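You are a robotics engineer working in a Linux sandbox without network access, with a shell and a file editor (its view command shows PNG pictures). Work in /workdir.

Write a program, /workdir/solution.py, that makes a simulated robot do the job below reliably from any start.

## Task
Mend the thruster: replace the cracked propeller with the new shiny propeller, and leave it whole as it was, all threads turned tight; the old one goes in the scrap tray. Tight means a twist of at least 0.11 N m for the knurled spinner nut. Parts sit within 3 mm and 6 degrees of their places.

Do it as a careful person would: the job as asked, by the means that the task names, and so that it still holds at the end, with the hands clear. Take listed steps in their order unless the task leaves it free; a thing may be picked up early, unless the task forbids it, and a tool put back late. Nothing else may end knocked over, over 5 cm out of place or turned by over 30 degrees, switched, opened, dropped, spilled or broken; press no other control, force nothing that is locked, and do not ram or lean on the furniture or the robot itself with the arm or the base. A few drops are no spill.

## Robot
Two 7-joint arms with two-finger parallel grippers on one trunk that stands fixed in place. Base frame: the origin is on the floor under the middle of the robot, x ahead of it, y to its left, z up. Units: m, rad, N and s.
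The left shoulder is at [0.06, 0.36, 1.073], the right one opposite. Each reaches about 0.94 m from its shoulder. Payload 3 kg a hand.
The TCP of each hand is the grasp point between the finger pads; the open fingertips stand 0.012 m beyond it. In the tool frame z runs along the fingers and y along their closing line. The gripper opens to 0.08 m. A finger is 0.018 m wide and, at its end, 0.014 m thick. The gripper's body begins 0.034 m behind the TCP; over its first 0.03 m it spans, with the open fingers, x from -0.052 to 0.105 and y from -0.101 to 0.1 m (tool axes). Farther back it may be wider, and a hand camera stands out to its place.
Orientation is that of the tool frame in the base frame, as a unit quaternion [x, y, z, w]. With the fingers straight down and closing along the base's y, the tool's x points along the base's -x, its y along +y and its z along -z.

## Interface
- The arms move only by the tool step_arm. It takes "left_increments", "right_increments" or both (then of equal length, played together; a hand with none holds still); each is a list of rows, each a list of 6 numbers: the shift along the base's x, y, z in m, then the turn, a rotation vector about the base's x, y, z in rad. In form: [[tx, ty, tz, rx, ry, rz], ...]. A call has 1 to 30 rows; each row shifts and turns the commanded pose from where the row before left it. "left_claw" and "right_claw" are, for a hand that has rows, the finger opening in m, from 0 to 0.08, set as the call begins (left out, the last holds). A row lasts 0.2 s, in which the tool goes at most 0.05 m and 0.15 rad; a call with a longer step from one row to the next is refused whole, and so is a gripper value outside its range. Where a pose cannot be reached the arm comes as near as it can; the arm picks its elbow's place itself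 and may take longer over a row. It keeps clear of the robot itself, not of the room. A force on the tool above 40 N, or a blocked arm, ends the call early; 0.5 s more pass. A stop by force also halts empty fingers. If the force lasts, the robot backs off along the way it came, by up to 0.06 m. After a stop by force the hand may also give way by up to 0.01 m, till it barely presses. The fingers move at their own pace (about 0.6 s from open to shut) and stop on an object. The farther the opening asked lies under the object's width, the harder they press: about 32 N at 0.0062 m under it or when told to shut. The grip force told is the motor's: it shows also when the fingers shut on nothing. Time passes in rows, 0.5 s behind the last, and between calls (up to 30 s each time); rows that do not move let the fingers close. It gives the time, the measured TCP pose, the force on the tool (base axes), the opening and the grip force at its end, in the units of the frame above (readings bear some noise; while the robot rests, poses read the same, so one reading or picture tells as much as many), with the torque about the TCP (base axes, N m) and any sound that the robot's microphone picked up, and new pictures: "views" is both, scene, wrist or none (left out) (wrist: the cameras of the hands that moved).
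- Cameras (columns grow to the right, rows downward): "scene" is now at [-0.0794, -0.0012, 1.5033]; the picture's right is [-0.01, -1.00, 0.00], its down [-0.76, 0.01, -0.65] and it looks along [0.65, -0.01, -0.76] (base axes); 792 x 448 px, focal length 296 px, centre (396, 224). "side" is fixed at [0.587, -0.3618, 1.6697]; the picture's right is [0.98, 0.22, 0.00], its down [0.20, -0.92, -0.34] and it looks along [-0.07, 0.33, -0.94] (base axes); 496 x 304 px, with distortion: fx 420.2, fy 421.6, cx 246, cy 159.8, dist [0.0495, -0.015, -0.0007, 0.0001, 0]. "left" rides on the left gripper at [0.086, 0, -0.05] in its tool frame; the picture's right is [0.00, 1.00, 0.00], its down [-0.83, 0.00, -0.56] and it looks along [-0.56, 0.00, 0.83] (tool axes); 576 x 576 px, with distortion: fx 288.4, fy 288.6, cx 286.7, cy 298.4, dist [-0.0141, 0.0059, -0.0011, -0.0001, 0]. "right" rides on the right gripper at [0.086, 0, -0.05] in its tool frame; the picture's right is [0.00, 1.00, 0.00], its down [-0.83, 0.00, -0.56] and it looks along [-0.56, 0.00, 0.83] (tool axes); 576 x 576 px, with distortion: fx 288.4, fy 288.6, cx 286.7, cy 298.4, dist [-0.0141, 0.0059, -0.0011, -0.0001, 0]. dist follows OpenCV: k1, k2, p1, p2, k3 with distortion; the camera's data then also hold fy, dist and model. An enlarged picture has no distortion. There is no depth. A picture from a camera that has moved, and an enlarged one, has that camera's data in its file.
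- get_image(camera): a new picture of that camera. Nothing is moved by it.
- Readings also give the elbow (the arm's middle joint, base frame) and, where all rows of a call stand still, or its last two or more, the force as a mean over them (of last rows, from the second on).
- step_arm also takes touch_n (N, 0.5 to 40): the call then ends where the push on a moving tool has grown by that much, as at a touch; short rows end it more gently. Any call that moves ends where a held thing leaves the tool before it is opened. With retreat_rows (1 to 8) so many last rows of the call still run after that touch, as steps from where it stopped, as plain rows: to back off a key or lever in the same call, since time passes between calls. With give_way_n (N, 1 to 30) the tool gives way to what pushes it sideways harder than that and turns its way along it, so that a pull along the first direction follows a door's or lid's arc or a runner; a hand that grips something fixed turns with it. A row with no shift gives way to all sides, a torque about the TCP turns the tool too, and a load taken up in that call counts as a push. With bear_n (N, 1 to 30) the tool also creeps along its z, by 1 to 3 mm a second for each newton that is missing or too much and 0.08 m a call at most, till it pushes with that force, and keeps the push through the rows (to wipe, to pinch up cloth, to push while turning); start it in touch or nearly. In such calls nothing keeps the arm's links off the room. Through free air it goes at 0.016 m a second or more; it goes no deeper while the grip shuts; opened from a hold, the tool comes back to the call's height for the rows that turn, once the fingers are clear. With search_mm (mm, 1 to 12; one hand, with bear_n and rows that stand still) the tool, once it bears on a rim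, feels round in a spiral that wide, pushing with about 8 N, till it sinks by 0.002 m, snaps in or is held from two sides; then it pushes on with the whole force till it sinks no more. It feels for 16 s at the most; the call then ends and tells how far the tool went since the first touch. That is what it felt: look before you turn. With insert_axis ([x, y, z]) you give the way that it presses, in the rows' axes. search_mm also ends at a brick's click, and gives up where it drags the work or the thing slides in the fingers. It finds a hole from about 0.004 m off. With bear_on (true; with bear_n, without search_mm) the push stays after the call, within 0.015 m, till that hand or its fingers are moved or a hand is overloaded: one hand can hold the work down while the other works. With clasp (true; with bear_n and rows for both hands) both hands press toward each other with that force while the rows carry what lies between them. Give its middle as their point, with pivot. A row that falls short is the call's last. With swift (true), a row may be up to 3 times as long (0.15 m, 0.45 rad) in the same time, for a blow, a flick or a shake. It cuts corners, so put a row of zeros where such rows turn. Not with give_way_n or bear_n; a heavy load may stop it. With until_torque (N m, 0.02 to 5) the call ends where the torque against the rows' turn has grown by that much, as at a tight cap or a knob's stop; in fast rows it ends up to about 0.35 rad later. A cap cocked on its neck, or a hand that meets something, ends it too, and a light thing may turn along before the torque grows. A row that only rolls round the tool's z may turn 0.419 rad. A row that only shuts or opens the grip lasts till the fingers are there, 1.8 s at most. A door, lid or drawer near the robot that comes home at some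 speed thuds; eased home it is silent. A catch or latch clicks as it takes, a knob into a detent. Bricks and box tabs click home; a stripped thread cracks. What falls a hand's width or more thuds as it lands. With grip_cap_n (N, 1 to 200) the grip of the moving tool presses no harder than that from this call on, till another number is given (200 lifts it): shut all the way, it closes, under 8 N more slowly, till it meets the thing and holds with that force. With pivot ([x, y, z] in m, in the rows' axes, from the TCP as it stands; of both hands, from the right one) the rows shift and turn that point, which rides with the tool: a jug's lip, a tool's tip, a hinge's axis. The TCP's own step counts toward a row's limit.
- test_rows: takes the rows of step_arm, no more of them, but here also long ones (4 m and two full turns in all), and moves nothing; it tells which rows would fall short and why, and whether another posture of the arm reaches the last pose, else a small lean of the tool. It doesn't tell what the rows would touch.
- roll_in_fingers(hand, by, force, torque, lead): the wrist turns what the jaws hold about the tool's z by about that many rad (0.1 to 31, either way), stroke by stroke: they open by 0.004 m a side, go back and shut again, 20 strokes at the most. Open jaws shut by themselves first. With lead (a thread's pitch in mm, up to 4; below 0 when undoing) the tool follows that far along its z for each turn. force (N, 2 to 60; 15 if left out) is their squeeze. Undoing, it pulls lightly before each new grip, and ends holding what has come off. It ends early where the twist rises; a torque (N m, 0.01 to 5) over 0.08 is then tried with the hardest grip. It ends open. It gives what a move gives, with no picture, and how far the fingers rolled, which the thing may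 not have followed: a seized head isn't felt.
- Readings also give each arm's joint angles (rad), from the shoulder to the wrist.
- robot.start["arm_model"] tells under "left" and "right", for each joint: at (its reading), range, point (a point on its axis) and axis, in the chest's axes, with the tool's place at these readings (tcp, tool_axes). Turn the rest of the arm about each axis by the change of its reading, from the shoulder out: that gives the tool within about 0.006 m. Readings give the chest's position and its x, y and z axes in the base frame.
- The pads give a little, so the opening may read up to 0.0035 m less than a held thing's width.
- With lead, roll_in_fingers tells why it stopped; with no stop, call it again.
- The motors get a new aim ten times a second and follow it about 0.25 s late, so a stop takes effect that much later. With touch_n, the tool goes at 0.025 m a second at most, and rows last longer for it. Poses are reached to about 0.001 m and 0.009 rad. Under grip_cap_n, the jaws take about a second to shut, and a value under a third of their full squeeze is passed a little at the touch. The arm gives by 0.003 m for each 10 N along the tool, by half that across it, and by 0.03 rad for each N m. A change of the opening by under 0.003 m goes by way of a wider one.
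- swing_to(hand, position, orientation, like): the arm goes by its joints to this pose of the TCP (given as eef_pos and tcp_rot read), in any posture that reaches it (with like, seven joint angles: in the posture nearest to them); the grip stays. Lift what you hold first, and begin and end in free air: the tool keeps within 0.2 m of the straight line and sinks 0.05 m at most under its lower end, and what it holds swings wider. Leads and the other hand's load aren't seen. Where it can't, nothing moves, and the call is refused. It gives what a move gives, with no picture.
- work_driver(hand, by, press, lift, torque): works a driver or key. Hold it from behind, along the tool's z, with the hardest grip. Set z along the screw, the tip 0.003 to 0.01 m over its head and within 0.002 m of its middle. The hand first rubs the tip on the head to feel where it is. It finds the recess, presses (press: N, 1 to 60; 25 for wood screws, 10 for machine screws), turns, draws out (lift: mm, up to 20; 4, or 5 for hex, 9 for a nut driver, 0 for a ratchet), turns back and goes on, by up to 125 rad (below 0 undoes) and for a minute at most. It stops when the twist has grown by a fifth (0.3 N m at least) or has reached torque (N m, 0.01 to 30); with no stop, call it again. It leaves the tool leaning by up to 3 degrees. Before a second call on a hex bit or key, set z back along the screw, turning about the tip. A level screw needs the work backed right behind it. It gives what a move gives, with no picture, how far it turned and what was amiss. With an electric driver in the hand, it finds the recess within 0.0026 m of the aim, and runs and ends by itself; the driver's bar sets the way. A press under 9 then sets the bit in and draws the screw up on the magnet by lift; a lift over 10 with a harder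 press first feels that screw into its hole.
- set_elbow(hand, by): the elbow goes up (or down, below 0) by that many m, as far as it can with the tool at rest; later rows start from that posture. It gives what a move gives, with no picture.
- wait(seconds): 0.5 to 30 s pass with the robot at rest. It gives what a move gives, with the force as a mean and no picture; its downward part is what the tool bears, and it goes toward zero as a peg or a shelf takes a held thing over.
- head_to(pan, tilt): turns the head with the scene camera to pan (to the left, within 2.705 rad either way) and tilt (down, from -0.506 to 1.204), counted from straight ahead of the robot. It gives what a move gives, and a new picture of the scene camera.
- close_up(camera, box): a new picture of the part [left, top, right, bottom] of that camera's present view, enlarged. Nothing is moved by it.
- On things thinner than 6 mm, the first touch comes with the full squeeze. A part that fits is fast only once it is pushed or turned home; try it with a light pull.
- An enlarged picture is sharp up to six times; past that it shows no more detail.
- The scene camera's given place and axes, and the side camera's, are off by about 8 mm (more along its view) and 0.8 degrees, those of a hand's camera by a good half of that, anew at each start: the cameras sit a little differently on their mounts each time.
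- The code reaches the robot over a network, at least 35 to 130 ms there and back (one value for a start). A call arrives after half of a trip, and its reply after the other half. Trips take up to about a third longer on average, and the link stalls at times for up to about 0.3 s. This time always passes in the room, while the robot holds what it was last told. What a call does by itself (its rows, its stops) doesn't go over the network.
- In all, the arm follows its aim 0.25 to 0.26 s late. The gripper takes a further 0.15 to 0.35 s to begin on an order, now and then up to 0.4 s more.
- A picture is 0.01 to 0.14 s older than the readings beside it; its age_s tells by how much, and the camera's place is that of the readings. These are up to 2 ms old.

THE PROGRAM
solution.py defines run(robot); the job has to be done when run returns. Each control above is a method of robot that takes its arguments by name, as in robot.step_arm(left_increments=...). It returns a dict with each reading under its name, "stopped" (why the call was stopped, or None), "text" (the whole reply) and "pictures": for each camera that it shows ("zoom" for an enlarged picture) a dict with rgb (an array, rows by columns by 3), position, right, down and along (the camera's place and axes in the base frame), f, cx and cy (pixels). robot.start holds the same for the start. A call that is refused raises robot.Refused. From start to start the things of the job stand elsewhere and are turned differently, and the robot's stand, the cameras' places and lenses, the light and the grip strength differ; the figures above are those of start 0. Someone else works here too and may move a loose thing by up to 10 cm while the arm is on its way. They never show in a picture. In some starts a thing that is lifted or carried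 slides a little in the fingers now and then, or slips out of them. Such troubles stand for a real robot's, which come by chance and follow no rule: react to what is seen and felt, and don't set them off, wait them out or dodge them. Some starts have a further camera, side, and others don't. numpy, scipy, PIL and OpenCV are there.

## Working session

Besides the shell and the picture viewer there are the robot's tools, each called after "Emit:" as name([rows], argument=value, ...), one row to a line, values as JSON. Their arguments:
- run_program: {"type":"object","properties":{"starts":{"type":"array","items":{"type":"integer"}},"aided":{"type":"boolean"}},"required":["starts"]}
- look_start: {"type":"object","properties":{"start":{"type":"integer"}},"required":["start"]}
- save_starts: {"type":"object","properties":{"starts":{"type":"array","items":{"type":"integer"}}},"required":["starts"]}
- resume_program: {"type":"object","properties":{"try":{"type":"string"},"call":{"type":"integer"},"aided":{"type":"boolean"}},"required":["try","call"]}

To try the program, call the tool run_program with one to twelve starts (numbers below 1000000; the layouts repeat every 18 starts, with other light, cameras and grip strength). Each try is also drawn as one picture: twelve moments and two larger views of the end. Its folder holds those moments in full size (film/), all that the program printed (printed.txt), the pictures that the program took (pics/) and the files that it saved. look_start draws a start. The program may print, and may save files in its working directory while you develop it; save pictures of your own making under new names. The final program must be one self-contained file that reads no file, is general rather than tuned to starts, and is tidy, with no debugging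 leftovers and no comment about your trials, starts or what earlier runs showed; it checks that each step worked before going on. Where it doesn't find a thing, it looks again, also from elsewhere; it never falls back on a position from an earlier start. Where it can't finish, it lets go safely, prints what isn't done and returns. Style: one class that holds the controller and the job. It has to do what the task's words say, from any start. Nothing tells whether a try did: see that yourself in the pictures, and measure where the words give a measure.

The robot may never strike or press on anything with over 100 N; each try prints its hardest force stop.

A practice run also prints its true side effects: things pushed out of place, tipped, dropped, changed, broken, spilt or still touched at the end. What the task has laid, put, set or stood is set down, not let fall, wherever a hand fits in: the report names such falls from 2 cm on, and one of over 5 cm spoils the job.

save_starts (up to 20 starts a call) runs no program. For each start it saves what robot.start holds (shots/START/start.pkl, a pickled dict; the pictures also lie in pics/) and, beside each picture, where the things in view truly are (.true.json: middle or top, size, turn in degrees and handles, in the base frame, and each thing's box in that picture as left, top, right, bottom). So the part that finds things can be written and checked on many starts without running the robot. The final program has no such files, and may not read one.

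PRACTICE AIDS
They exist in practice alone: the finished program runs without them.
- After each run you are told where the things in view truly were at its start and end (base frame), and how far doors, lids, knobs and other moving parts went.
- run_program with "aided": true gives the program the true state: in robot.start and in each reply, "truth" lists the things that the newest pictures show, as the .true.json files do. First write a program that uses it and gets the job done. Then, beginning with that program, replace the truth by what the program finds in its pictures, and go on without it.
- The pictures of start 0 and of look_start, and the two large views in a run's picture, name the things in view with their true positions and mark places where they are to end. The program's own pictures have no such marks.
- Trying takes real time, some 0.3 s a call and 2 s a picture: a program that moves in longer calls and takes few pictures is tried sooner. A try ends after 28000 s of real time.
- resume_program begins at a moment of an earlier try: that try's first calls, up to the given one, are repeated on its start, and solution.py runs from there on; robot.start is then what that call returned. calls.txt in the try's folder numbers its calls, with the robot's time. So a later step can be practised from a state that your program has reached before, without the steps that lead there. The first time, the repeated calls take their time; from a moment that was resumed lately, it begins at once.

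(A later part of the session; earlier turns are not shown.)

```bash
cd /workdir; cut -c1-220 runs/012_start9/log.txt | head -120
```

```text
go      t3.0 [0.3308, -0.2987, 1.2512] yaw -0 F [0.4, -0.2, 0.0] Mz -0.01 w 0.0799 j7 0.365  []
go      t3.9 [0.3776, 0.4911, 1.1192] yaw -0 F [0.4, 0.1, -0.2] Mz -0.01 w 0.0799 j7 -0.387  []
go      t6.1 [0.5203, 0.4496, 1.119] yaw 0 F [-0.5, 0.1, -0.3] Mz -0.01 w 0.0799 j7 -0.218  []
go      t9.5 [0.6688, 0.4499, 1.1203] yaw 90 F [-0.2, -0.5, -0.3] Mz -0.03 w 0.0799 j7 1.248  []
go      t11.7 [0.5492, 0.4509, 1.051] yaw 90 F [-0.2, -0.2, -0.9] Mz 0.02 w 0.0799 j7 1.37  []
go      t13.8 [0.5491, 0.4506, 0.9007] yaw 90 F [-0.7, 0.1, 1.2] Mz 0.0 w 0.0799 j7 1.396  []
go      t15.4 [0.5494, 0.4504, 0.9002] yaw 90 F [0.0, 0.1, 0.7] Mz -0.02 w 0.0799 j7 2.054  []
go      t19.0 [0.5488, 0.449, 0.9] yaw 0 F [-0.1, 0.8, 0.4] Mz 0.03 w 0.0799 j7 -0.15  []
go      t20.7 [0.5477, 0.45, 0.9206] yaw 0 F [0.5, 0.1, 0.3] Mz -0.05 w 0.0799 j7 -0.066  []
go      t24.3 [0.5489, 0.4502, 0.9007] yaw -90 F [-0.1, 0.4, 0.2] Mz 0.03 w 0.0799 j7 -1.691  []
go      t27.0 [0.5492, 0.4501, 0.9214] yaw -170 F [0.6, -0.8, 0.9] Mz 0.04 w 0.0799 j7 -3.108  []
go      t34.8 [0.5488, 0.4502, 0.9215] yaw 90 F [-0.6, -0.2, 0.1] Mz -0.02 w 0.0799 j7 1.412  []
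spots [ 0.27 -0.09  0.  ] [-0.01 -0.11  0.  ] [ 0.15552293 -0.00802283  0.        ]
go      t35.6 [0.5487, 0.4503, 0.9214] yaw 90 F [-0.16, -0.03, -0.28] Mz 0.0 w 0.0799 j7 1.408  []
go      t36.9 [0.5487, 0.45, 0.9111] yaw 90 F [-0.3, 0.2, 0.7] Mz -0.07 w 0.0504 j7 1.412  []
go      t37.8 [0.5483, 0.4509, 0.9008] yaw 90 F [0.3, 0.7, -0.1] Mz 0.04 w 0.0504 j7 1.431  []
go      t40.2 [0.5487, 0.4499, 0.8769] yaw 90 F [0.6, -1.0, 0.2] Mz 0.01 w 0.0504 j7 1.454  []
go      t41.5 [0.5489, 0.4501, 0.8611] yaw 90 F [-1.3, 0.1, 0.3] Mz -0.01 w 0.0504 j7 1.466  []
claw    t45.8 [0.55, 0.4496, 0.8601] yaw 90 F [0.05, -0.05, 0.07] Mz 0.0 w 0.0246 j7 1.47 guard at [0.55, 0.45, 0.823] ih [-0. -0. 37.] yaw -90 tilt 0 []
lift    t47.2 [0.5501, 0.4498, 0.925] yaw 90 F [-0.1, 0.0, -0.3] Mz 0.01 w 0.0234 j7 1.415 guard at [0.55, 0.45, 0.887] ih [-0.  0. 38.] yaw -90 tilt 0 ['heard: pop']
carry   t49.4 [0.8182, 0.3592, 0.9255] yaw 90 F [-0.7, -0.2, 0.0] Mz -0.02 w 0.0244 j7 1.663 guard at [0.818, 0.359, 0.888] ih [ 0.  0. 37.] yaw -90 tilt 0 []
lower   t51.1 [0.8188, 0.3591, 0.8346] yaw 90 F [0.8, -0.3, 0.2] Mz 0.0 w 0.0244 j7 1.667 guard at [0.819, 0.359, 0.797] ih [ 0. -0. 38.] yaw -90 tilt 0 []
touch   t54.3 [0.8214, 0.3602, 0.8197] yaw 90 F [-0.2, -0.1, 0.8] Mz 0.02 w 0.0244 j7 1.662 guard at [0.822, 0.36, 0.783] ih [ 0. -0. 37.] yaw -90 tilt 0 ['stopped in row 6 (left hand): the force on the tool changed by a
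claw    t55.5 [0.8214, 0.3602, 0.8197] yaw 90 F [-0.13, -0.06, -0.29] Mz 0.0 w 0.0452 j7 1.662 guard at [0.821, 0.36, 0.782] ih [ 0.  1. 38.] yaw -90 tilt 0 []
up      t56.5 [0.8208, 0.3611, 0.8598] yaw 90 F [0.0, 0.5, 0.2] Mz 0.0 w 0.0452 j7 1.656 guard at [0.821, 0.36, 0.782] ih [ 1.  0. 78.] yaw -90 tilt 0 []
go      t57.2 [0.8209, 0.3615, 0.8886] yaw 90 F [0.2, 0.2, -0.6] Mz 0.01 w 0.0452 j7 1.651  []
go      t60.2 [0.5486, 0.4499, 0.8889] yaw 0 F [-0.7, 0.0, -0.3] Mz 0.01 w 0.0452 j7 -0.072  []
go      t60.9 [0.5495, 0.4481, 0.8604] yaw 0 F [0.5, -0.2, 0.9] Mz 0.02 w 0.0452 j7 -0.009  []
go      t62.4 [0.5503, 0.4506, 0.8276] yaw 0 F [0.5, 0.1, -0.7] Mz 0.01 w 0.0365 j7 0.045  []
back    t66.4 [0.5514, 0.4492, 0.828] yaw -189 F [-0.5, -0.2, 0.1] Mz 0.0 w 0.0365 j7 -2.859 nut at [0.55, 0.45, 0.825] ih [-2. -1.  3.] yaw -171 tilt 0 []
claw    t70.0 [0.5506, 0.4497, 0.8277] yaw -189 F [-0.21, -1.16, 0.28] Mz -0.04 w 0.0216 j7 -2.854 nut at [0.55, 0.45, 0.825] ih [-1. -0.  3.] yaw -171 tilt 0 []
undo    t73.9 [0.5503, 0.4496, 0.8284] yaw 95 F [-3.9, -2.4, 2.6] Mz 0.0 w 0.0218 j7 1.545 nut at [0.55, 0.45, 0.826] ih [-0.  0.  2.] yaw -170 tilt 0 []
claw    t75.5 [0.5503, 0.4496, 0.8285] yaw 95 F [-0.29, -0.14, 0.07] Mz -0.03 w 0.036 j7 1.548 nut at [0.55, 0.45, 0.826] ih [-0.  0.  2.] yaw -170 tilt 0 []
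back    t78.6 [0.5508, 0.45, 0.8276] yaw -189 F [0.5, -0.2, -0.2] Mz 0.01 w 0.036 j7 -2.887 nut at [0.55, 0.45, 0.826] ih [-1.  0.  2.] yaw 114 tilt 0 []
claw    t82.1 [0.5498, 0.4497, 0.8287] yaw -189 F [0.08, 0.63, -0.11] Mz 0.01 w 0.0223 j7 -2.88 nut at [0.55, 0.45, 0.826] ih [ 0. -0.  3.] yaw 114 tilt 0 []
undo    t86.0 [0.55, 0.4502, 0.8297] yaw 95 F [2.7, 1.6, 1.1] Mz 0.01 w 0.022 j7 1.543 nut at [0.55, 0.45, 0.827] ih [0. 0. 3.] yaw 113 tilt 0 []
claw    t87.2 [0.5497, 0.45, 0.8282] yaw 95 F [0.09, 0.26, 1.04] Mz 0.0 w 0.0363 j7 1.545 nut at [0.55, 0.45, 0.827] ih [ 0. -0.  1.] yaw 113 tilt 0 []
back    t91.1 [0.5498, 0.4486, 0.8281] yaw -189 F [0.9, 0.4, -0.2] Mz 0.0 w 0.0363 j7 -2.876 nut at [0.55, 0.45, 0.827] ih [-0. -1.  1.] yaw 37 tilt 0 []
claw    t93.8 [0.5499, 0.4498, 0.8282] yaw -189 F [-0.04, -0.69, 0.15] Mz -0.04 w 0.0224 j7 -2.88 nut at [0.55, 0.45, 0.827] ih [ 0. -0.  1.] yaw 37 tilt 0 []
undo    t97.8 [0.5503, 0.4502, 0.829] yaw 95 F [-4.9, -0.1, 3.6] Mz 0.03 w 0.0223 j7 1.548 nut at [0.55, 0.45, 0.828] ih [0. 0. 1.] yaw 38 tilt 0 []
claw    t99.8 [0.5503, 0.4502, 0.829] yaw 95 F [0.07, -0.1, 0.07] Mz -0.01 w 0.0361 j7 1.55 nut at [0.55, 0.45, 0.828] ih [0. 0. 1.] yaw 38 tilt 0 []
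back    t103.1 [0.5505, 0.4509, 0.8284] yaw -189 F [0.2, 0.3, -0.1] Mz 0.0 w 0.0361 j7 -2.889 nut at [0.55, 0.45, 0.828] ih [-0.  1.  0.] yaw -38 tilt 0 []
claw    t106.5 [0.5501, 0.4498, 0.8309] yaw -189 F [0.33, 0.93, 0.11] Mz 0.01 w 0.0219 j7 -2.887 nut at [0.55, 0.45, 0.828] ih [-0. -0.  3.] yaw -38 tilt 0 []
undo    t110.5 [0.5501, 0.4501, 0.8316] yaw 95 F [-1.2, -2.5, 3.7] Mz -0.03 w 0.0217 j7 1.522 nut at [0.55, 0.45, 0.828] ih [0. 0. 4.] yaw -42 tilt 0 []
claw    t112.1 [0.5501, 0.4502, 0.8316] yaw 95 F [-0.02, -0.02, 0.31] Mz 0.02 w 0.0357 j7 1.527 nut at [0.55, 0.45, 0.828] ih [0. 0. 4.] yaw -42 tilt 0 []
back    t115.2 [0.5493, 0.4505, 0.8296] yaw -189 F [0.1, 0.3, -0.5] Mz -0.01 w 0.0357 j7 -2.909 nut at [0.55, 0.45, 0.828] ih [1. 0. 2.] yaw -118 tilt 0 []
claw    t117.1 [0.5503, 0.4501, 0.8303] yaw -189 F [0.23, 0.45, 0.03] Mz -0.03 w 0.0222 j7 -2.911 nut at [0.55, 0.45, 0.828] ih [-0.  0.  2.] yaw -118 tilt 0 []
undo    t121.1 [0.5501, 0.4498, 0.8314] yaw 95 F [-0.4, -0.4, 2.4] Mz 0.0 w 0.0222 j7 1.508 nut at [0.55, 0.45, 0.829] ih [-0.  0.  2.] yaw -118 tilt 0 []
claw    t122.7 [0.55, 0.4496, 0.8304] yaw 95 F [-0.11, -0.32, 1.35] Mz -0.02 w 0.0362 j7 1.508 nut at [0.55, 0.45, 0.829] ih [-0. -0.  1.] yaw -118 tilt 0 []
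back    t126.0 [0.55, 0.4505, 0.8299] yaw -189 F [0.2, 0.0, 0.2] Mz 0.0 w 0.0362 j7 -2.908 nut at [0.55, 0.45, 0.829] ih [0. 0. 1.] yaw 166 tilt 0 []
claw    t127.9 [0.55, 0.45, 0.8311] yaw -189 F [-0.17, -0.3, -0.11] Mz 0.03 w 0.0218 j7 -2.906 nut at [0.55, 0.45, 0.829] ih [-0.  0.  2.] yaw 166 tilt 0 []
undo    t131.8 [0.5502, 0.45, 0.8319] yaw 95 F [-2.5, 2.4, -0.2] Mz -0.01 w 0.0217 j7 1.522 nut at [0.55, 0.45, 0.83] ih [-0.  0.  2.] yaw 166 tilt 0 []
pull    t133.1 [0.5502, 0.45, 0.8319] yaw 95 F [-2.6, 2.7, -0.2] Mz 0.01 w 0.0217 j7 1.518 nut at [0.55, 0.45, 0.83] ih [-0.  0.  2.] yaw 166 tilt 0 ['stopped in row 3 (left hand): the force on the tool changed by as muc
go      t133.8 [0.5502, 0.45, 0.8319] yaw 95 F [-2.35, 2.52, 0.12] Mz -0.04 w 0.0217 j7 1.517 nut at [0.55, 0.45, 0.83] ih [-0.  0.  2.] yaw 166 tilt 0 []
claw    t135.0 [0.5508, 0.449, 0.8322] yaw 95 F [-1.03, 0.94, 0.08] Mz -0.03 w 0.0358 j7 1.511 nut at [0.55, 0.45, 0.83] ih [-1.  1.  2.] yaw 166 tilt 0 []
back    t138.1 [0.5509, 0.4494, 0.8317] yaw -189 F [-0.8, -1.3, 0.5] Mz 0.04 w 0.0358 j7 -2.934 nut at [0.55, 0.45, 0.83] ih [-1. -0.  2.] yaw 90 tilt 0 []
claw    t141.6 [0.5497, 0.4499, 0.8314] yaw -189 F [0.03, 0.38, 0.21] Mz 0.01 w 0.0223 j7 -2.925 nut at [0.55, 0.45, 0.83] ih [ 0. -0.  1.] yaw 90 tilt 0 []
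undo    t145.5 [0.5499, 0.4503, 0.8323] yaw 95 F [2.7, 1.3, 3.4] Mz 0.01 w 0.0223 j7 1.506 nut at [0.55, 0.45, 0.831] ih [ 0. -0.  1.] yaw 89 tilt 0 []
pull    t146.7 [0.55, 0.4503, 0.8324] yaw 95 F [0.8, -1.2, 0.3] Mz 0.06 w 0.0223 j7 1.504 nut at [0.55, 0.45, 0.831] ih [0. 0. 1.] yaw 89 tilt 0 ['stopped in row 3 (left hand): the force on the tool changed by as much']
go      t147.4 [0.55, 0.4503, 0.8324] yaw 95 F [-1.09, 1.28, 0.38] Mz -0.01 w 0.0223 j7 1.504 nut at [0.55, 0.45, 0.831] ih [0. 0. 1.] yaw 89 tilt 0 []
claw    t148.6 [0.5506, 0.4493, 0.8326] yaw 95 F [-0.44, 0.97, 0.31] Mz 0.0 w 0.0363 j7 1.508 nut at [0.55, 0.45, 0.831] ih [-1.  1.  2.] yaw 89 tilt 0 []
back    t151.7 [0.5502, 0.4496, 0.8326] yaw -189 F [0.4, 0.5, 0.2] Mz 0.04 w 0.0363 j7 -2.951 nut at [0.55, 0.45, 0.831] ih [-0. -0.  2.] yaw 13 tilt 0 []
claw    t153.8 [0.5502, 0.4498, 0.8326] yaw -189 F [0.11, 0.14, 0.05] Mz -0.04 w 0.022 j7 -2.943 nut at [0.55, 0.45, 0.831] ih [-0. -0.  2.] yaw 13 tilt 0 []
undo    t157.8 [0.5503, 0.45, 0.833] yaw 95 F [0.3, -0.7, -0.1] Mz 0.01 w 0.022 j7 1.497 nut at [0.55, 0.45, 0.831] ih [-0.  0.  2.] yaw 13 tilt 0 []
pull    t159.0 [0.55, 0.4499, 0.8376] yaw 95 F [0.6, 0.3, 0.3] Mz -0.02 w 0.022 j7 1.492 nut at [0.55, 0.45, 0.836] ih [-0. -0.  2.] yaw 13 tilt 0 []
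lift    t160.0 [0.5497, 0.45, 0.8628] yaw 95 F [0.0, 0.7, 0.0] Mz -0.02 w 0.022 j7 1.482 nut at [0.55, 0.45, 0.861] ih [ 0. -0.  2.] yaw 13 tilt 0 []
carry   t163.0 [0.5407, 0.3402, 0.8636] yaw 0 F [0.5, 0.9, 0.6] Mz -0.02 w 0.022 j7 0.131 nut at [0.541, 0.34, 0.862] ih [-0. -0.  2.] yaw 13 tilt 0 []
lower   t164.6 [0.5388, 0.3393, 0.7672] yaw 0 F [-0.7, -0.4, 0.6] Mz 0.01 w 0.022 j7 0.288 nut at [0.539, 0.339, 0.766] ih [-0. -0.  1.] yaw 13 tilt 0 []
touch   t167.9 [0.5404, 0.3396, 0.7662] yaw 0 F [0.1, 0.2, 1.8] Mz 0.01 w 0.022 j7 0.288 nut at [0.541, 0.34, 0.764] ih [-1.  0.  2.] yaw 13 tilt 0 ['stopped in row 2 (left hand): the force on the tool changed by as much
claw    t169.1 [0.5403, 0.3396, 0.7663] yaw 0 F [-0.47, 0.15, 0.13] Mz -0.01 w 0.0452 j7 0.288 nut at [0.54, 0.34, 0.751] ih [ 0.  0. 15.] yaw 13 tilt 0 []
up      t170.1 [0.5407, 0.3402, 0.8064] yaw 0 F [0.5, 0.8, -0.1] Mz -0.02 w 0.0452 j7 0.23 nut at [0.54, 0.34, 0.751] ih [ 1. -0. 55.] yaw 13 tilt 0 []
go      t171.2 [0.5405, 0.3416, 0.8911] yaw 0 F [0.4, 0.5, 0.0] Mz 0.02 w 0.0452 j7 0.087  []
go      t172.9 [0.5487, 0.451, 0.8895] yaw 0 F [0.2, -0.9, 0.4] Mz 0.03 w 0.0497 j7 -0.138  []
go      t173.7 [0.55, 0.4506, 0.856] yaw 0 F [-0.3, 0.6, 0.8] Mz -0.02 w 0.0497 j7 -0.101  []
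go      t176.1 [0.5499, 0.4504, 0.8304] yaw 0 F [0.3, -0.3, 0.4] Mz 0.01 w 0.0497 j7 -0.073  []
go      t177.4 [0.551, 0.4503, 0.815] yaw 0 F [-0.4, 0.3, 0.1] Mz 0.01 w 0.0497 j7 -0.056  []
claw    t181.6 [0.5498, 0.4502, 0.8153] yaw 0 F [-0.05, -0.05, -0.02] Mz -0.01 w 0.0167 j7 -0.058 cracked at [0.556, 0.45, 0.801] ih [-6. -0. 14.] yaw 0 tilt 0 []
lift    t183.3 [0.5488, 0.4499, 0.8653] yaw 0 F [-0.3, 0.2, -0.5] Mz 0.02 w 0.0167 j7 -0.112 cracked at [0.555, 0.45, 0.851] ih [-6.  0. 14.] yaw 0 tilt 0 []
carry   t186.2 [0.3951, 0.3793, 0.8661] yaw 90 F [0.1, 0.5, -0.5] Mz 0.01 w 0.0167 j7 1.41 cracked at [0.395, 0.385, 0.852] ih [-6.  0. 14.] yaw 0 tilt 0 []
lift    t187.1 [0.3955, 0.3796, 0.8608] yaw 90 F [-0.1, -0.2, -0.3] Mz 0.03 w 0.0167 j7 1.415 cracked at [0.396, 0.386, 0.846] ih [-6. -0. 15.] yaw 0 tilt 0 []
carry   t187.8 [0.3956, 0.3796, 0.8607] yaw 90 F [0.19, -0.34, -0.84] Mz 0.02 w 0.0167 j7 1.415 cracked at [0.396, 0.386, 0.846] ih [-6. -0. 15.] yaw 0 tilt 0 []
lower   t189.4 [0.396, 0.3801, 0.7854] yaw 90 F [0.3, -0.1, -1.3] Mz 0.02 w 0.0167 j7 1.78 cracked at [0.396, 0.386, 0.771] ih [-6.  0. 14.] yaw 0 tilt 0 []
touch   t193.3 [0.3961, 0.3785, 0.7711] yaw 90 F [0.1, 0.0, -1.2] Mz 0.01 w 0.0167 j7 1.838 cracked at [0.396, 0.385, 0.757] ih [-6.  0. 14.] yaw 0 tilt 0 ['stopped in row 5 (left hand): the force on the tool changed by 
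claw    t194.5 [0.3962, 0.3785, 0.7711] yaw 90 F [0.04, -0.02, -0.07] Mz 0.02 w 0.0445 j7 1.838 cracked at [0.396, 0.385, 0.757] ih [-6.  0. 14.] yaw 0 tilt 0 []
up      t195.5 [0.3958, 0.3785, 0.8099] yaw 90 F [-0.3, -0.5, 0.2] Mz -0.02 w 0.0445 j7 1.623 cracked at [0.396, 0.385, 0.757] ih [-7. -0. 53.] yaw 0 tilt 0 []
go      t196.5 [0.3962, 0.3776, 0.889] yaw 90 F [0.6, 0.7, -0.5] Mz 0.0 w 0.0445 j7 1.333  []
go      t199.4 [0.7073, 0.4412, 0.89] yaw 0 F [-0.5, 0.4, -0.2] Mz 0.0 w 0.0496 j7 0.052  []
go      t200.6 [0.7056, 0.44, 0.8075] yaw 0 F [-0.5, 0.6, -0.2] Mz -0.01 w 0.0496 j7 0.096  []
go      t203.2 [0.7051, 0.44, 0.7832] yaw 0 F [-0.4, 0.0, 0.3] Mz 0.02 w 0.0496 j7 0.105  []
go      t204.6 [0.7062, 0.4399, 0.7671] yaw 0 F [0.3, -0.6, 0.8] Mz 0.02 w 0.0496 j7 0.11  []
claw    t206.6 [0.7055, 0.4418, 0.7669] yaw 0 F [-0.23, -0.24, 0.19] Mz 0.01 w 0.0171 j7 0.106 shiny at [0.705, 0.436, 0.753] ih [ 0. -6. 14.] yaw -95 tilt 0 []
lift    t208.4 [0.7058, 0.4423, 0.8683] yaw 0 F [0.4, -0.5, -0.5] Mz 0.01 w 0.0171 j7 0.065 shiny at [0.705, 0.437, 0.855] ih [ 1. -5. 13.] yaw -95 tilt 0 []
carry   t209.9 [0.5499, 0.4514, 0.8704] yaw 0 F [-0.6, 0.6, -0.7] Mz 0.0 w 0.0171 j7 -0.056 shiny at [0.549, 0.446, 0.857] ih [ 1. -5. 13.] yaw -95 tilt 0 []
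lower   t210.7 [0.5499, 0.4505, 0.86] yaw 0 F [0.5, 0.1, -0.1] Mz 0.01 w 0.0171 j7 -0.038 shiny at [0.549, 0.445, 0.846] ih [ 1. -5. 14.] yaw -95 tilt 0 []
insert  t215.0 [0.5506, 0.4501, 0.8147] yaw 0 F [0.5, -0.1, -0.5] Mz 0.01 w 0.0171 j7 0.061 shiny at [0.55, 0.444, 0.801] ih [ 0. -6. 14.] yaw -95 tilt 0 ['stopped in row 11 (left hand): the force on the tool changed by 
claw    t216.3 [0.5496, 0.4496, 0.8146] yaw 0 F [0.1, -0.02, 0.3] Mz 0.0 w 0.0403 j7 0.063 shiny at [0.549, 0.444, 0.801] ih [ 1. -6. 14.] yaw -95 tilt 0 []
go      t217.2 [0.5491, 0.451, 0.8592] yaw 0 F [0.0, 0.4, -0.1] Mz 0.03 w 0.0403 j7 -0.024 shiny at [0.549, 0.444, 0.801] ih [-0. -7. 58.] yaw -95 tilt 0 []
go      t218.2 [0.5492, 0.4515, 0.8905] yaw 0 F [0.6, 0.0, 0.7] Mz 0.01 w 0.0403 j7 -0.086  []
go      t219.3 [0.5392, 0.3421, 0.8904] yaw 0 F [0.8, 0.4, 1.1] Mz 0.06 w 0.0502 j7 0.129  []
go      t220.5 [0.5427, 0.3384, 0.7935] yaw 0 F [0.0, 0.4, 0.3] Mz 0.0 w 0.0502 j7 0.37  []
go      t223.1 [0.5426, 0.3389, 0.7683] yaw 0 F [0.5, 0.3, 0.6] Mz -0.01 w 0.0502 j7 0.414  []
go      t224.2 [0.5421, 0.34, 0.7664] yaw 0 F [0.9, 0.0, 0.1] Mz -0.01 w 0.0502 j7 0.417  ['stopped in row 2 (left hand): the force on the tool changed by as much']
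claw    t226.7 [0.5419, 0.3398, 0.7743] yaw 0 F [-0.87, 0.03, 6.81] Mz 0.05 w 0.0 j7 0.403 nut at [0.54, 0.34, 0.751] ih [ 2.  0. 23.] yaw 13 tilt 0 ['stops so far: 1, the hardest at 40 N', 'stopped in row 1 (left hand):
lift    t228.3 [0.5408, 0.3405, 0.8715] yaw 0 F [-0.1, 0.0, 0.1] Mz -0.01 w 0.0 j7 0.18 nut at [0.54, 0.34, 0.751] ih [  1.  -0. 120.] yaw 13 tilt 0 ['stops so far: 1, the hardest at 40 N']
LOST    t230.8 [0.5409, 0.3402, 0.8716] yaw 0 F [0.04, -0.12, -0.03] Mz 0.0 w 0.0 j7 0.182 nut at [0.54, 0.34, 0.751] ih [  1.  -0. 121.] yaw 13 tilt 0 ['stops so far: 1, the hardest at 40 N']
go      t231.7 [0.5408, 0.3404, 0.8969] yaw 0 F [0.5, -0.4, 0.2] Mz 0.02 w 0.0 j7 0.119  ['stops so far: 1, the hardest at 40 N']
go      t233.0 [0.5408, 0.3401, 0.8968] yaw 0 F [0.04, -0.11, -0.07] Mz 0.0 w 0.0497 j7 0.12  ['stops so far: 1, the hardest at 40 N']
go      t234.2 [0.5431, 0.3406, 0.8014] yaw 0 F [-0.5, -0.6, 1.0] Mz 0.0 w 0.0497 j7 0.342  ['stops so far: 1, the hardest at 40 N']
go      t236.6 [0.5412, 0.3396, 0.776] yaw 0 F [0.5, 0.3, -0.5] Mz -0.01 w 0.0497 j7 0.414  ['stops so far: 1, the hardest at 40 N']
go      t238.0 [0.5416, 0.3399, 0.7663] yaw 0 F [0.7, -0.4, 1.3] Mz 0.02 w 0.0497 j7 0.433  ['stops so far: 1, the hardest at 40 N', 'stopped in row 4 (left hand): the force on the tool changed by as much']
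claw    t241.2 [0.542, 0.3403, 0.7744] yaw 0 F [-0.41, -0.07, 7.96] Mz -0.01 w 0.0001 j7 0.419 nut at [0.54, 0.341, 0.751] ih [ 2.  1. 23.] yaw 12 tilt 0 ['stops so far: 2, the hardest at 40 N', 'stopped in row 1 (left h
lift    t242.8 [0.5405, 0.3396, 0.871] yaw 0 F [0.8, 0.3, -0.5] Mz 0.0 w 0.0001 j7 0.192 nut at [0.54, 0.341, 0.751] ih [  1.   1. 120.] yaw 12 tilt 0 ['stops so far: 2, the hardest at 40 N']
LOST    t245.3 [0.5407, 0.3395, 0.871] yaw 0 F [-0.05, 0.03, 0.07] Mz 0.02 w 0.0001 j7 0.194 nut at [0.54, 0.341, 0.751] ih [  1.   1. 120.] yaw 12 tilt 0 ['stops so far: 2, the hardest at 40 N']
go      t246.2 [0.5406, 0.3402, 0.8964] yaw 0 F [0.7, -0.4, -0.4] Mz 0.02 w 0.0001 j7 0.126  ['stops so far: 2, the hardest at 40 N']
go      t247.4 [0.5414, 0.3415, 0.8968] yaw 0 F [1.0, 0.2, -0.1] Mz 0.02 w 0.0505 j7 0.122  ['stops so far: 2, the hardest at 40 N']
go      t248.6 [0.5424, 0.3415, 0.8008] yaw 0 F [0.8, -0.2, -0.7] Mz 0.01 w 0.0505 j7 0.372  ['stops so far: 2, the hardest at 40 N']
go      t251.0 [0.542, 0.34, 0.7753] yaw 0 F [0.1, -0.5, -0.3] Mz -0.04 w 0.0505 j7 0.422  ['stops so far: 2, the hardest at 40 N']
go      t252.4 [0.5429, 0.3412, 0.7667] yaw 0 F [0.1, -0.1, 0.8] Mz -0.03 w 0.0505 j7 0.44  ['stops so far: 2, the hardest at 40 N', 'stopped in row 4 (left hand): the force on the tool changed by as much']
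claw    t256.4 [0.5415, 0.3408, 0.7743] yaw 0 F [-0.45, 0.06, 7.9] Mz 0.0 w 0.0 j7 0.429 nut at [0.543, 0.337, 0.751] ih [-1. -4. 23.] yaw 0 tilt 0 ['stops so far: 3, the hardest at 40 N', 'stopped in row 1 (left hand): 
lift    t258.0 [0.5414, 0.3398, 0.8703] yaw 0 F [-0.3, 0.4, -0.1] Mz -0.01 w 0.0 j7 0.202 nut at [0.542, 0.337, 0.751] ih [  1.  -3. 119.] yaw 0 tilt 0 ['stops so far: 3, the hardest at 40 N']
```

```bash
cd /workdir; cut -c1-260 runs/012_start6/log.txt | head -32; cat runs/012_start6/calls.txt | sed -n 10,30p | cut -c1-200
```

```text
go      t2.2 [0.3307, 0.2986, 1.2496] yaw -0 F [0.1, -0.8, -0.1] Mz 0.01 w 0.0802 j7 0.173  []
go      t3.0 [0.5612, -0.1986, 1.1203] yaw -0 F [-0.1, 0.2, -0.6] Mz 0.01 w 0.08 j7 0.304  []
go      t4.8 [0.6044, -0.0002, 1.1213] yaw 0 F [1.0, -0.4, 0.2] Mz 0.0 w 0.08 j7 0.63  []
go      t7.2 [0.6928, -0.0653, 1.1189] yaw 45 F [-1.0, -0.7, -0.4] Mz 0.02 w 0.08 j7 -0.138  []
go      t9.3 [0.6093, 0.0175, 1.048] yaw 45 F [-0.7, 0.3, -0.1] Mz 0.02 w 0.08 j7 0.063  []
go      t10.7 [0.6092, 0.0184, 0.8991] yaw 45 F [-0.3, 0.2, 0.9] Mz 0.0 w 0.08 j7 0.112  []
go      t12.2 [0.6087, 0.0192, 0.8993] yaw 45 F [-0.4, 0.6, -0.8] Mz -0.02 w 0.08 j7 0.068  []
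go      t15.9 [0.6085, 0.0193, 0.8992] yaw -45 F [-0.6, 1.0, 0.6] Mz 0.02 w 0.08 j7 1.566  []
go      t17.6 [0.6087, 0.0189, 0.9199] yaw -45 F [0.4, -0.7, -0.7] Mz 0.02 w 0.08 j7 1.246  []
go      t23.6 [0.6086, 0.0182, 0.8987] yaw 135 F [0.2, 0.2, -0.3] Mz 0.02 w 0.08 j7 -1.466  []
go      t26.5 [0.608, 0.0189, 0.9186] yaw 215 F [-0.2, 0.3, 0.0] Mz -0.01 w 0.08 j7 -2.684  []
go      t31.6 [0.6079, 0.0193, 0.9189] yaw 45 F [0.6, -0.4, 0.2] Mz 0.05 w 0.08 j7 0.002  []
spots [ 1.40000000e-01 -4.84435265e-19  0.00000000e+00] [-0.04 -0.11  0.  ] [ 0.03367698 -0.11830048  0.        ]
go      t32.4 [0.6078, 0.0194, 0.9187] yaw 45 F [-0.01, 0.08, -0.24] Mz 0.04 w 0.08 j7 -0.003  []
go      t33.7 [0.607, 0.0197, 0.9091] yaw 45 F [-0.4, -0.8, 0.1] Mz -0.01 w 0.0501 j7 0.0  []
go      t34.5 [0.607, 0.0198, 0.8984] yaw 45 F [0.2, 0.0, 0.5] Mz -0.01 w 0.0501 j7 0.0  []
go      t37.3 [0.6068, 0.0195, 0.8795] yaw 35 F [-2.2, -0.2, 1.2] Mz -0.06 w 0.0498 j7 0.003  ['stops so far: 1, the hardest at 40 N', 'stopped in row 1 (right hand): the force on the tool passed its limit ']
go      t38.5 [0.6101, 0.0175, 0.8775] yaw 35 F [-0.5, 0.1, -0.5] Mz 0.02 w 0.05 j7 0.054  ['stops so far: 1, the hardest at 40 N', 'stopped in row 3 (right hand): the force on the tool changed by as muc']
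claw    t39.8 [0.6101, 0.0176, 0.8775] yaw 35 F [-0.03, -0.15, 0.04] Mz 0.02 w 0.0 j7 0.052 guard at [0.636, 0.0, 0.823] ih [-11. -29.  54.] yaw -80 tilt 0 ['stops so far: 1, the hardest at 40 N']
lift    t41.2 [0.6097, 0.0164, 0.9235] yaw 35 F [0.1, 0.4, -1.2] Mz -0.01 w 0.0 j7 0.079 guard at [0.636, 0.0, 0.823] ih [-19. -23. 101.] yaw -80 tilt 0 ['stops so far: 1, the hardest at 40 N']
LOST    t43.8 [0.6097, 0.0167, 0.9242] yaw 35 F [-0.03, 0.19, 0.01] Mz 0.02 w 0.0 j7 0.079 guard at [0.636, 0.0, 0.823] ih [-19. -23. 102.] yaw -80 tilt 0 ['stops so far: 1, the hardest at 40 N']
go      t44.7 [0.6097, 0.0167, 0.9242] yaw 35 F [0.25, -0.31, 0.17] Mz -0.02 w 0.0 j7 0.079  ['stops so far: 1, the hardest at 40 N']
go      t46.2 [0.6365, -0.0002, 0.9092] yaw 45 F [-0.3, 0.4, 0.6] Mz 0.01 w 0.05 j7 -0.108  ['stops so far: 1, the hardest at 40 N']
go      t47.0 [0.6377, -0.0002, 0.8991] yaw 45 F [0.0, -0.6, -0.5] Mz -0.01 w 0.05 j7 -0.106  ['stops so far: 1, the hardest at 40 N']
go      t49.5 [0.636, -0.0004, 0.8745] yaw 45 F [-0.8, 0.7, 0.1] Mz -0.01 w 0.05 j7 -0.098  ['stops so far: 1, the hardest at 40 N']
go      t50.9 [0.6361, 0.0006, 0.8581] yaw 45 F [-0.1, -1.3, -0.3] Mz 0.0 w 0.05 j7 -0.093  ['stops so far: 1, the hardest at 40 N']
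claw    t55.3 [0.6362, -0.0004, 0.8597] yaw 45 F [0.34, -0.32, 0.05] Mz 0.04 w 0.0247 j7 -0.094 guard at [0.636, 0.0, 0.823] ih [-3.  3. 36.] yaw -90 tilt 0 ['stops so far: 1, the hardest at 40 N']
lift    t56.9 [0.636, -0.0002, 0.9261] yaw 45 F [0.0, 0.6, -0.9] Mz -0.02 w 0.0247 j7 -0.11 guard at [0.636, 0.0, 0.889] ih [-3.  2. 37.] yaw -90 tilt 0 ['heard: pop', 'stops so far: 1, the hardest at 40 N']
carry   t58.2 [0.7353, -0.0997, 0.9251] yaw 45 F [0.1, -0.1, 0.5] Mz 0.03 w 0.0247 j7 -0.319 guard at [0.735, -0.099, 0.888] ih [-3.  3. 37.] yaw -90 tilt 0 ['stops so far: 1, the hardest at 40 N']
lower   t59.9 [0.7351, -0.0982, 0.835] yaw 45 F [-0.5, -0.5, 0.0] Mz 0.01 w 0.0247 j7 -0.297 guard at [0.735, -0.098, 0.798] ih [-3.  2. 37.] yaw -90 tilt 0 ['stops so far: 1, the hardest at 40 N']
touch   t64.1 [0.7357, -0.0988, 0.8197] yaw 45 F [-0.1, -0.1, 0.7] Mz -0.02 w 0.0247 j7 -0.295 guard at [0.736, -0.098, 0.783] ih [-4.  3. 36.] yaw -90 tilt 0 ['stops so far: 1, the hardest at 40 N', 'stopped in row 6 (right hand): the force on the tool change
claw    t65.3 [0.7357, -0.0988, 0.8197] yaw 45 F [-0.07, 0.07, 0.05] Mz -0.01 w 0.0451 j7 -0.295 guard at [0.736, -0.098, 0.782] ih [-4.  3. 37.] yaw -90 tilt 0 ['stops so far: 1, the hardest at 40 N']
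10 12.2 s step_arm
11 12.3 s close_up
12 15.9 s step_arm
13 16.1 s close_up
14 17.6 s step_arm
15 17.7 s close_up
16 23.6 s step_arm
17 23.8 s close_up
18 26.5 s step_arm
19 26.6 s close_up
20 31.6 s step_arm
21 32.4 s step_arm
22 33.7 s step_arm
23 34.5 s step_arm
24 36.1 s wait
25 36.2 s close_up
26 37.3 s step_arm
27 38.5 s step_arm
28 38.6 s close_up
29 39.8 s step_arm
30 40.0 s close_up
```

View /workdir/runs/012_start9/film.png

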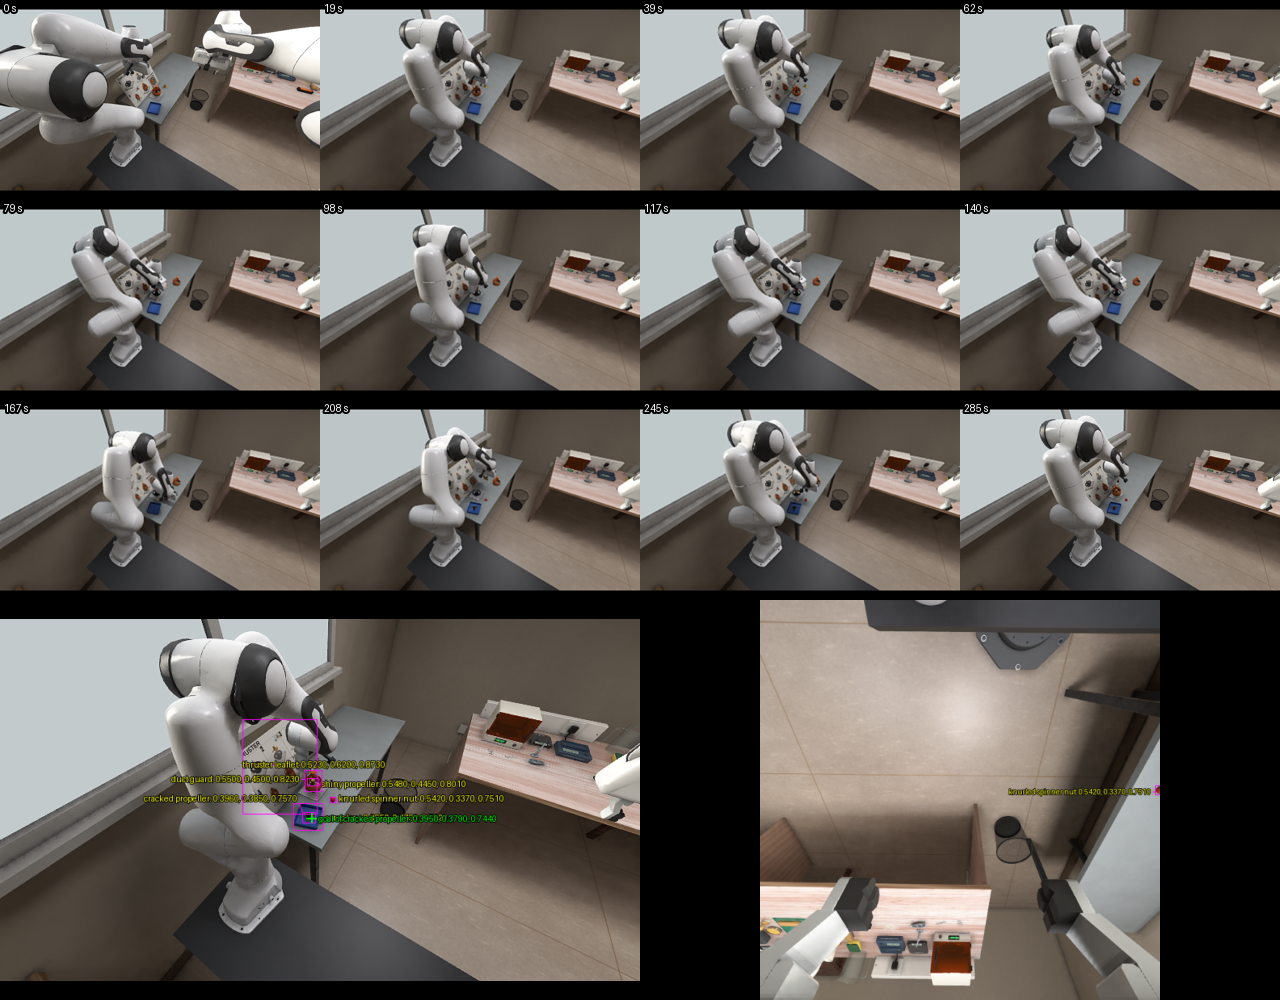

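```bash
cd /workdir; cat > tmp/sheet.py <<'E'
import sys,pickle,numpy as np,cv2
def load(run):
    S=pickle.load(open(f'/workdir/runs/{run}/shots.pkl','rb'))
    for s in S: s['pic']['rgb']=cv2.imdecode(np.frombuffer(s['pic']['png'],np.uint8),1)
    return S
def sheet(imgs,out,cols=5,size=300,labels=None):
    T=[]
    for i,im in enumerate(imgs):
        h,w=im.shape[:2]
        t=cv2.resize(im,(size,int(size*h/w)),interpolation=cv2.INTER_AREA)
        t=np.ascontiguousarray(t)
        if labels: cv2.putText(t,str(labels[i]),(3,14),0,0.45,(255,255,0),1)
        T.append(t)
    H=max(t.shape[0] for t in T); T=[np.pad(t,((0,H-t.shape[0]),(0,0),(0,0))) for t in T]
    while len(T)%cols: T.append(np.zeros_like(T[0]))
    cv2.imwrite(out,np.vstack([np.hstack(T[i:i+cols]) for i in range(0,len(T),cols)])[...,::-1])
if __name__=='__main__':
    S=load(sys.argv[1]); a,b=int(sys.argv[2]),int(sys.argv[3]); S2=list(enumerate(S))[a:b]
    sheet([s['pic']['rgb'] for i,s in S2],'/workdir/tmp/sheet.png',int(sys.argv[4]),int(sys.argv[5]),[f"{i} {s['tag']}" for i,s in S2]); print(len(S))
E
python tmp/sheet.py 012_start9 0 42 7 260
```

```text
43
```

View /workdir/tmp/sheet.png

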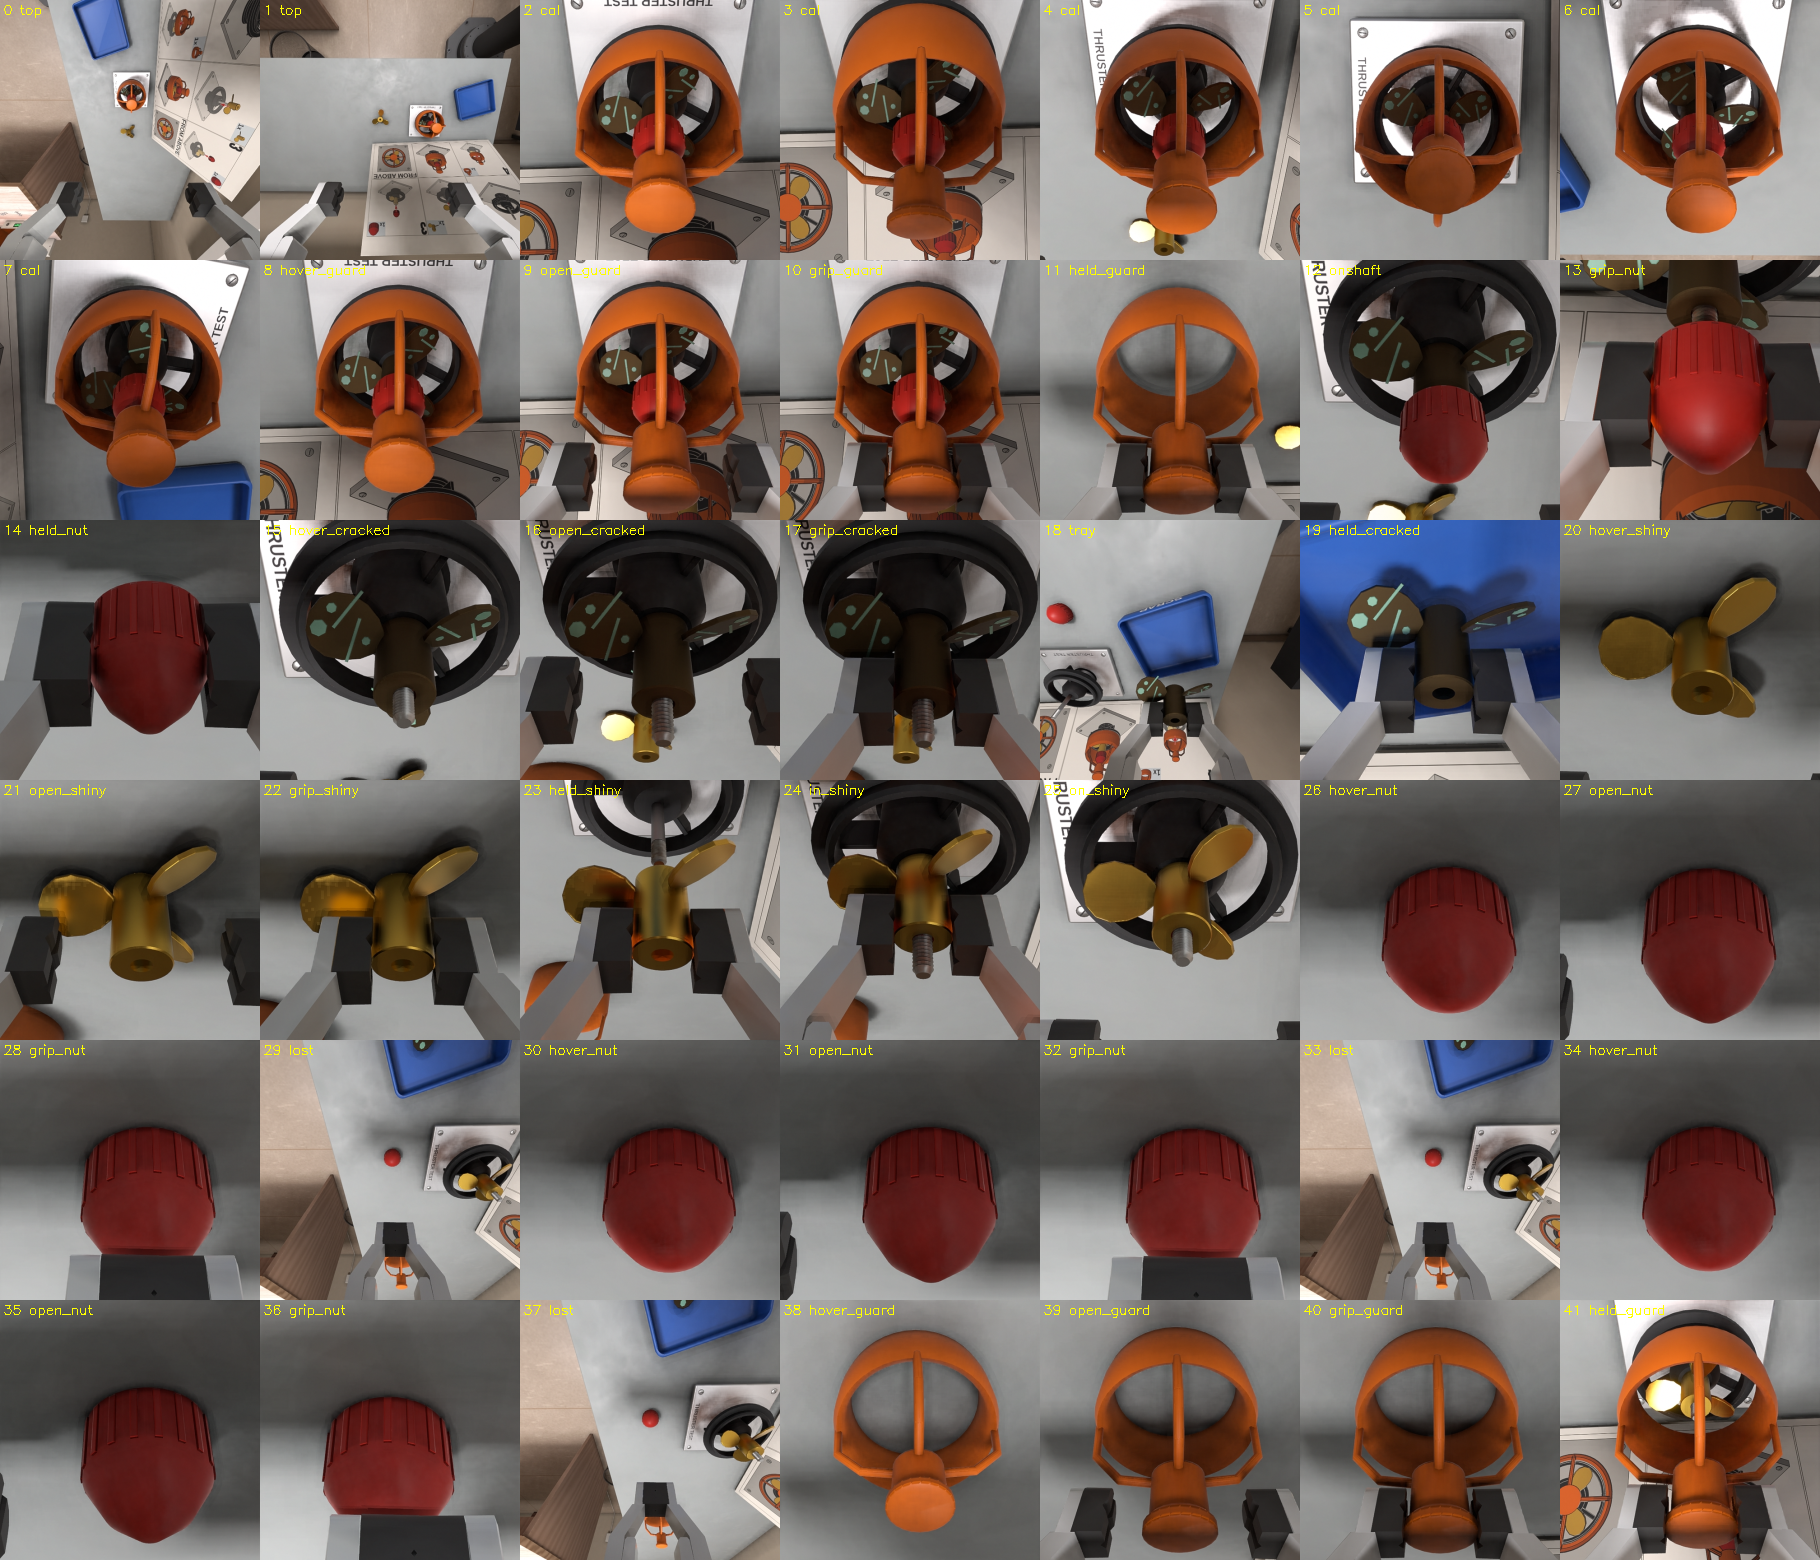

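```bash
cd /workdir; python - <<'E'
import sys; sys.path.insert(0,'tmp')
from sheet import *
S=load('012_start9')
idx=[3,5,38,12,19,20]
sheet([S[i]['pic']['rgb'] for i in idx],'tmp/sheet.png',3,576,idx)
for i in (0,3,38): print({k:(np.round(v,4) if k!='png' and k!='rgb' else '') for k,v in S[i]['pic'].items() if k not in('png','rgb','model')},S[i]['box'])
print(S[20]['T']['shiny']); print(S[20]['T']['guard']); print(S[20]['T']['tray']); print(S[20]['T']['leaflet'])
E
```

```text
{'position': array([0.4331, 0.4502, 1.1691]), 'right': array([ 2.e-04,  1.e+00, -1.e-04]), 'down': array([ 8.271e-01, -1.000e-04,  5.622e-01]), 'along': array([ 5.622e-01, -2.000e-04, -8.271e-01]), 'f': np.float64(286.1), 'cx': np.float64(286.5), 'cy': np.float64(297.3), 'age_s': np.float64(0.047)} [0, 0, 576, 576]
{'position': array([0.5486, 0.3513, 0.9094]), 'right': array([-1.    , -0.0024, -0.0012]), 'down': array([-0.0023,  0.5149,  0.8572]), 'along': array([-0.0014,  0.8572, -0.5149]), 'f': np.float64(607.4), 'cx': np.float64(289.3), 'cy': np.float64(413.3), 'age_s': np.float64(0.049)} [150, 103, 422, 375]
{'position': array([0.8216, 0.274 , 0.9161]), 'right': array([-0.9999,  0.0115,  0.0064]), 'down': array([0.0131, 0.8197, 0.5727]), 'along': array([ 0.0014,  0.5728, -0.8198]), 'f': np.float64(745.1), 'cx': np.float64(276.7), 'cy': np.float64(327.4), 'age_s': np.float64(0.037)} [180, 172, 402, 394]
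{'name': 'shiny propeller', 'centre': [0.705, 0.436, 0.753], 'size': [0.053, 0.059, 0.026], 'yaw': -95.0, 'tilt': 0, 'foot_top_z': [0.74, 0.766]}
{'name': 'duct guard', 'centre': [0.821, 0.36, 0.782], 'size': [0.083, 0.083, 0.085], 'yaw': 0.0, 'tilt': 0, 'foot_top_z': [0.74, 0.825]}
{'name': 'scrap tray', 'centre': [0.395, 0.379, 0.752], 'size': [0.115, 0.105, 0.024], 'yaw': 17.0, 'tilt': 0, 'foot_top_z': [0.74, 0.764]}
{'name': 'thruster leaflet', 'centre': [0.523, 0.62, 0.873], 'size': [0.42, 0.193, 0.265], 'yaw': 2.0, 'tilt': 0, 'foot_top_z': [0.74, 1.005]}
```

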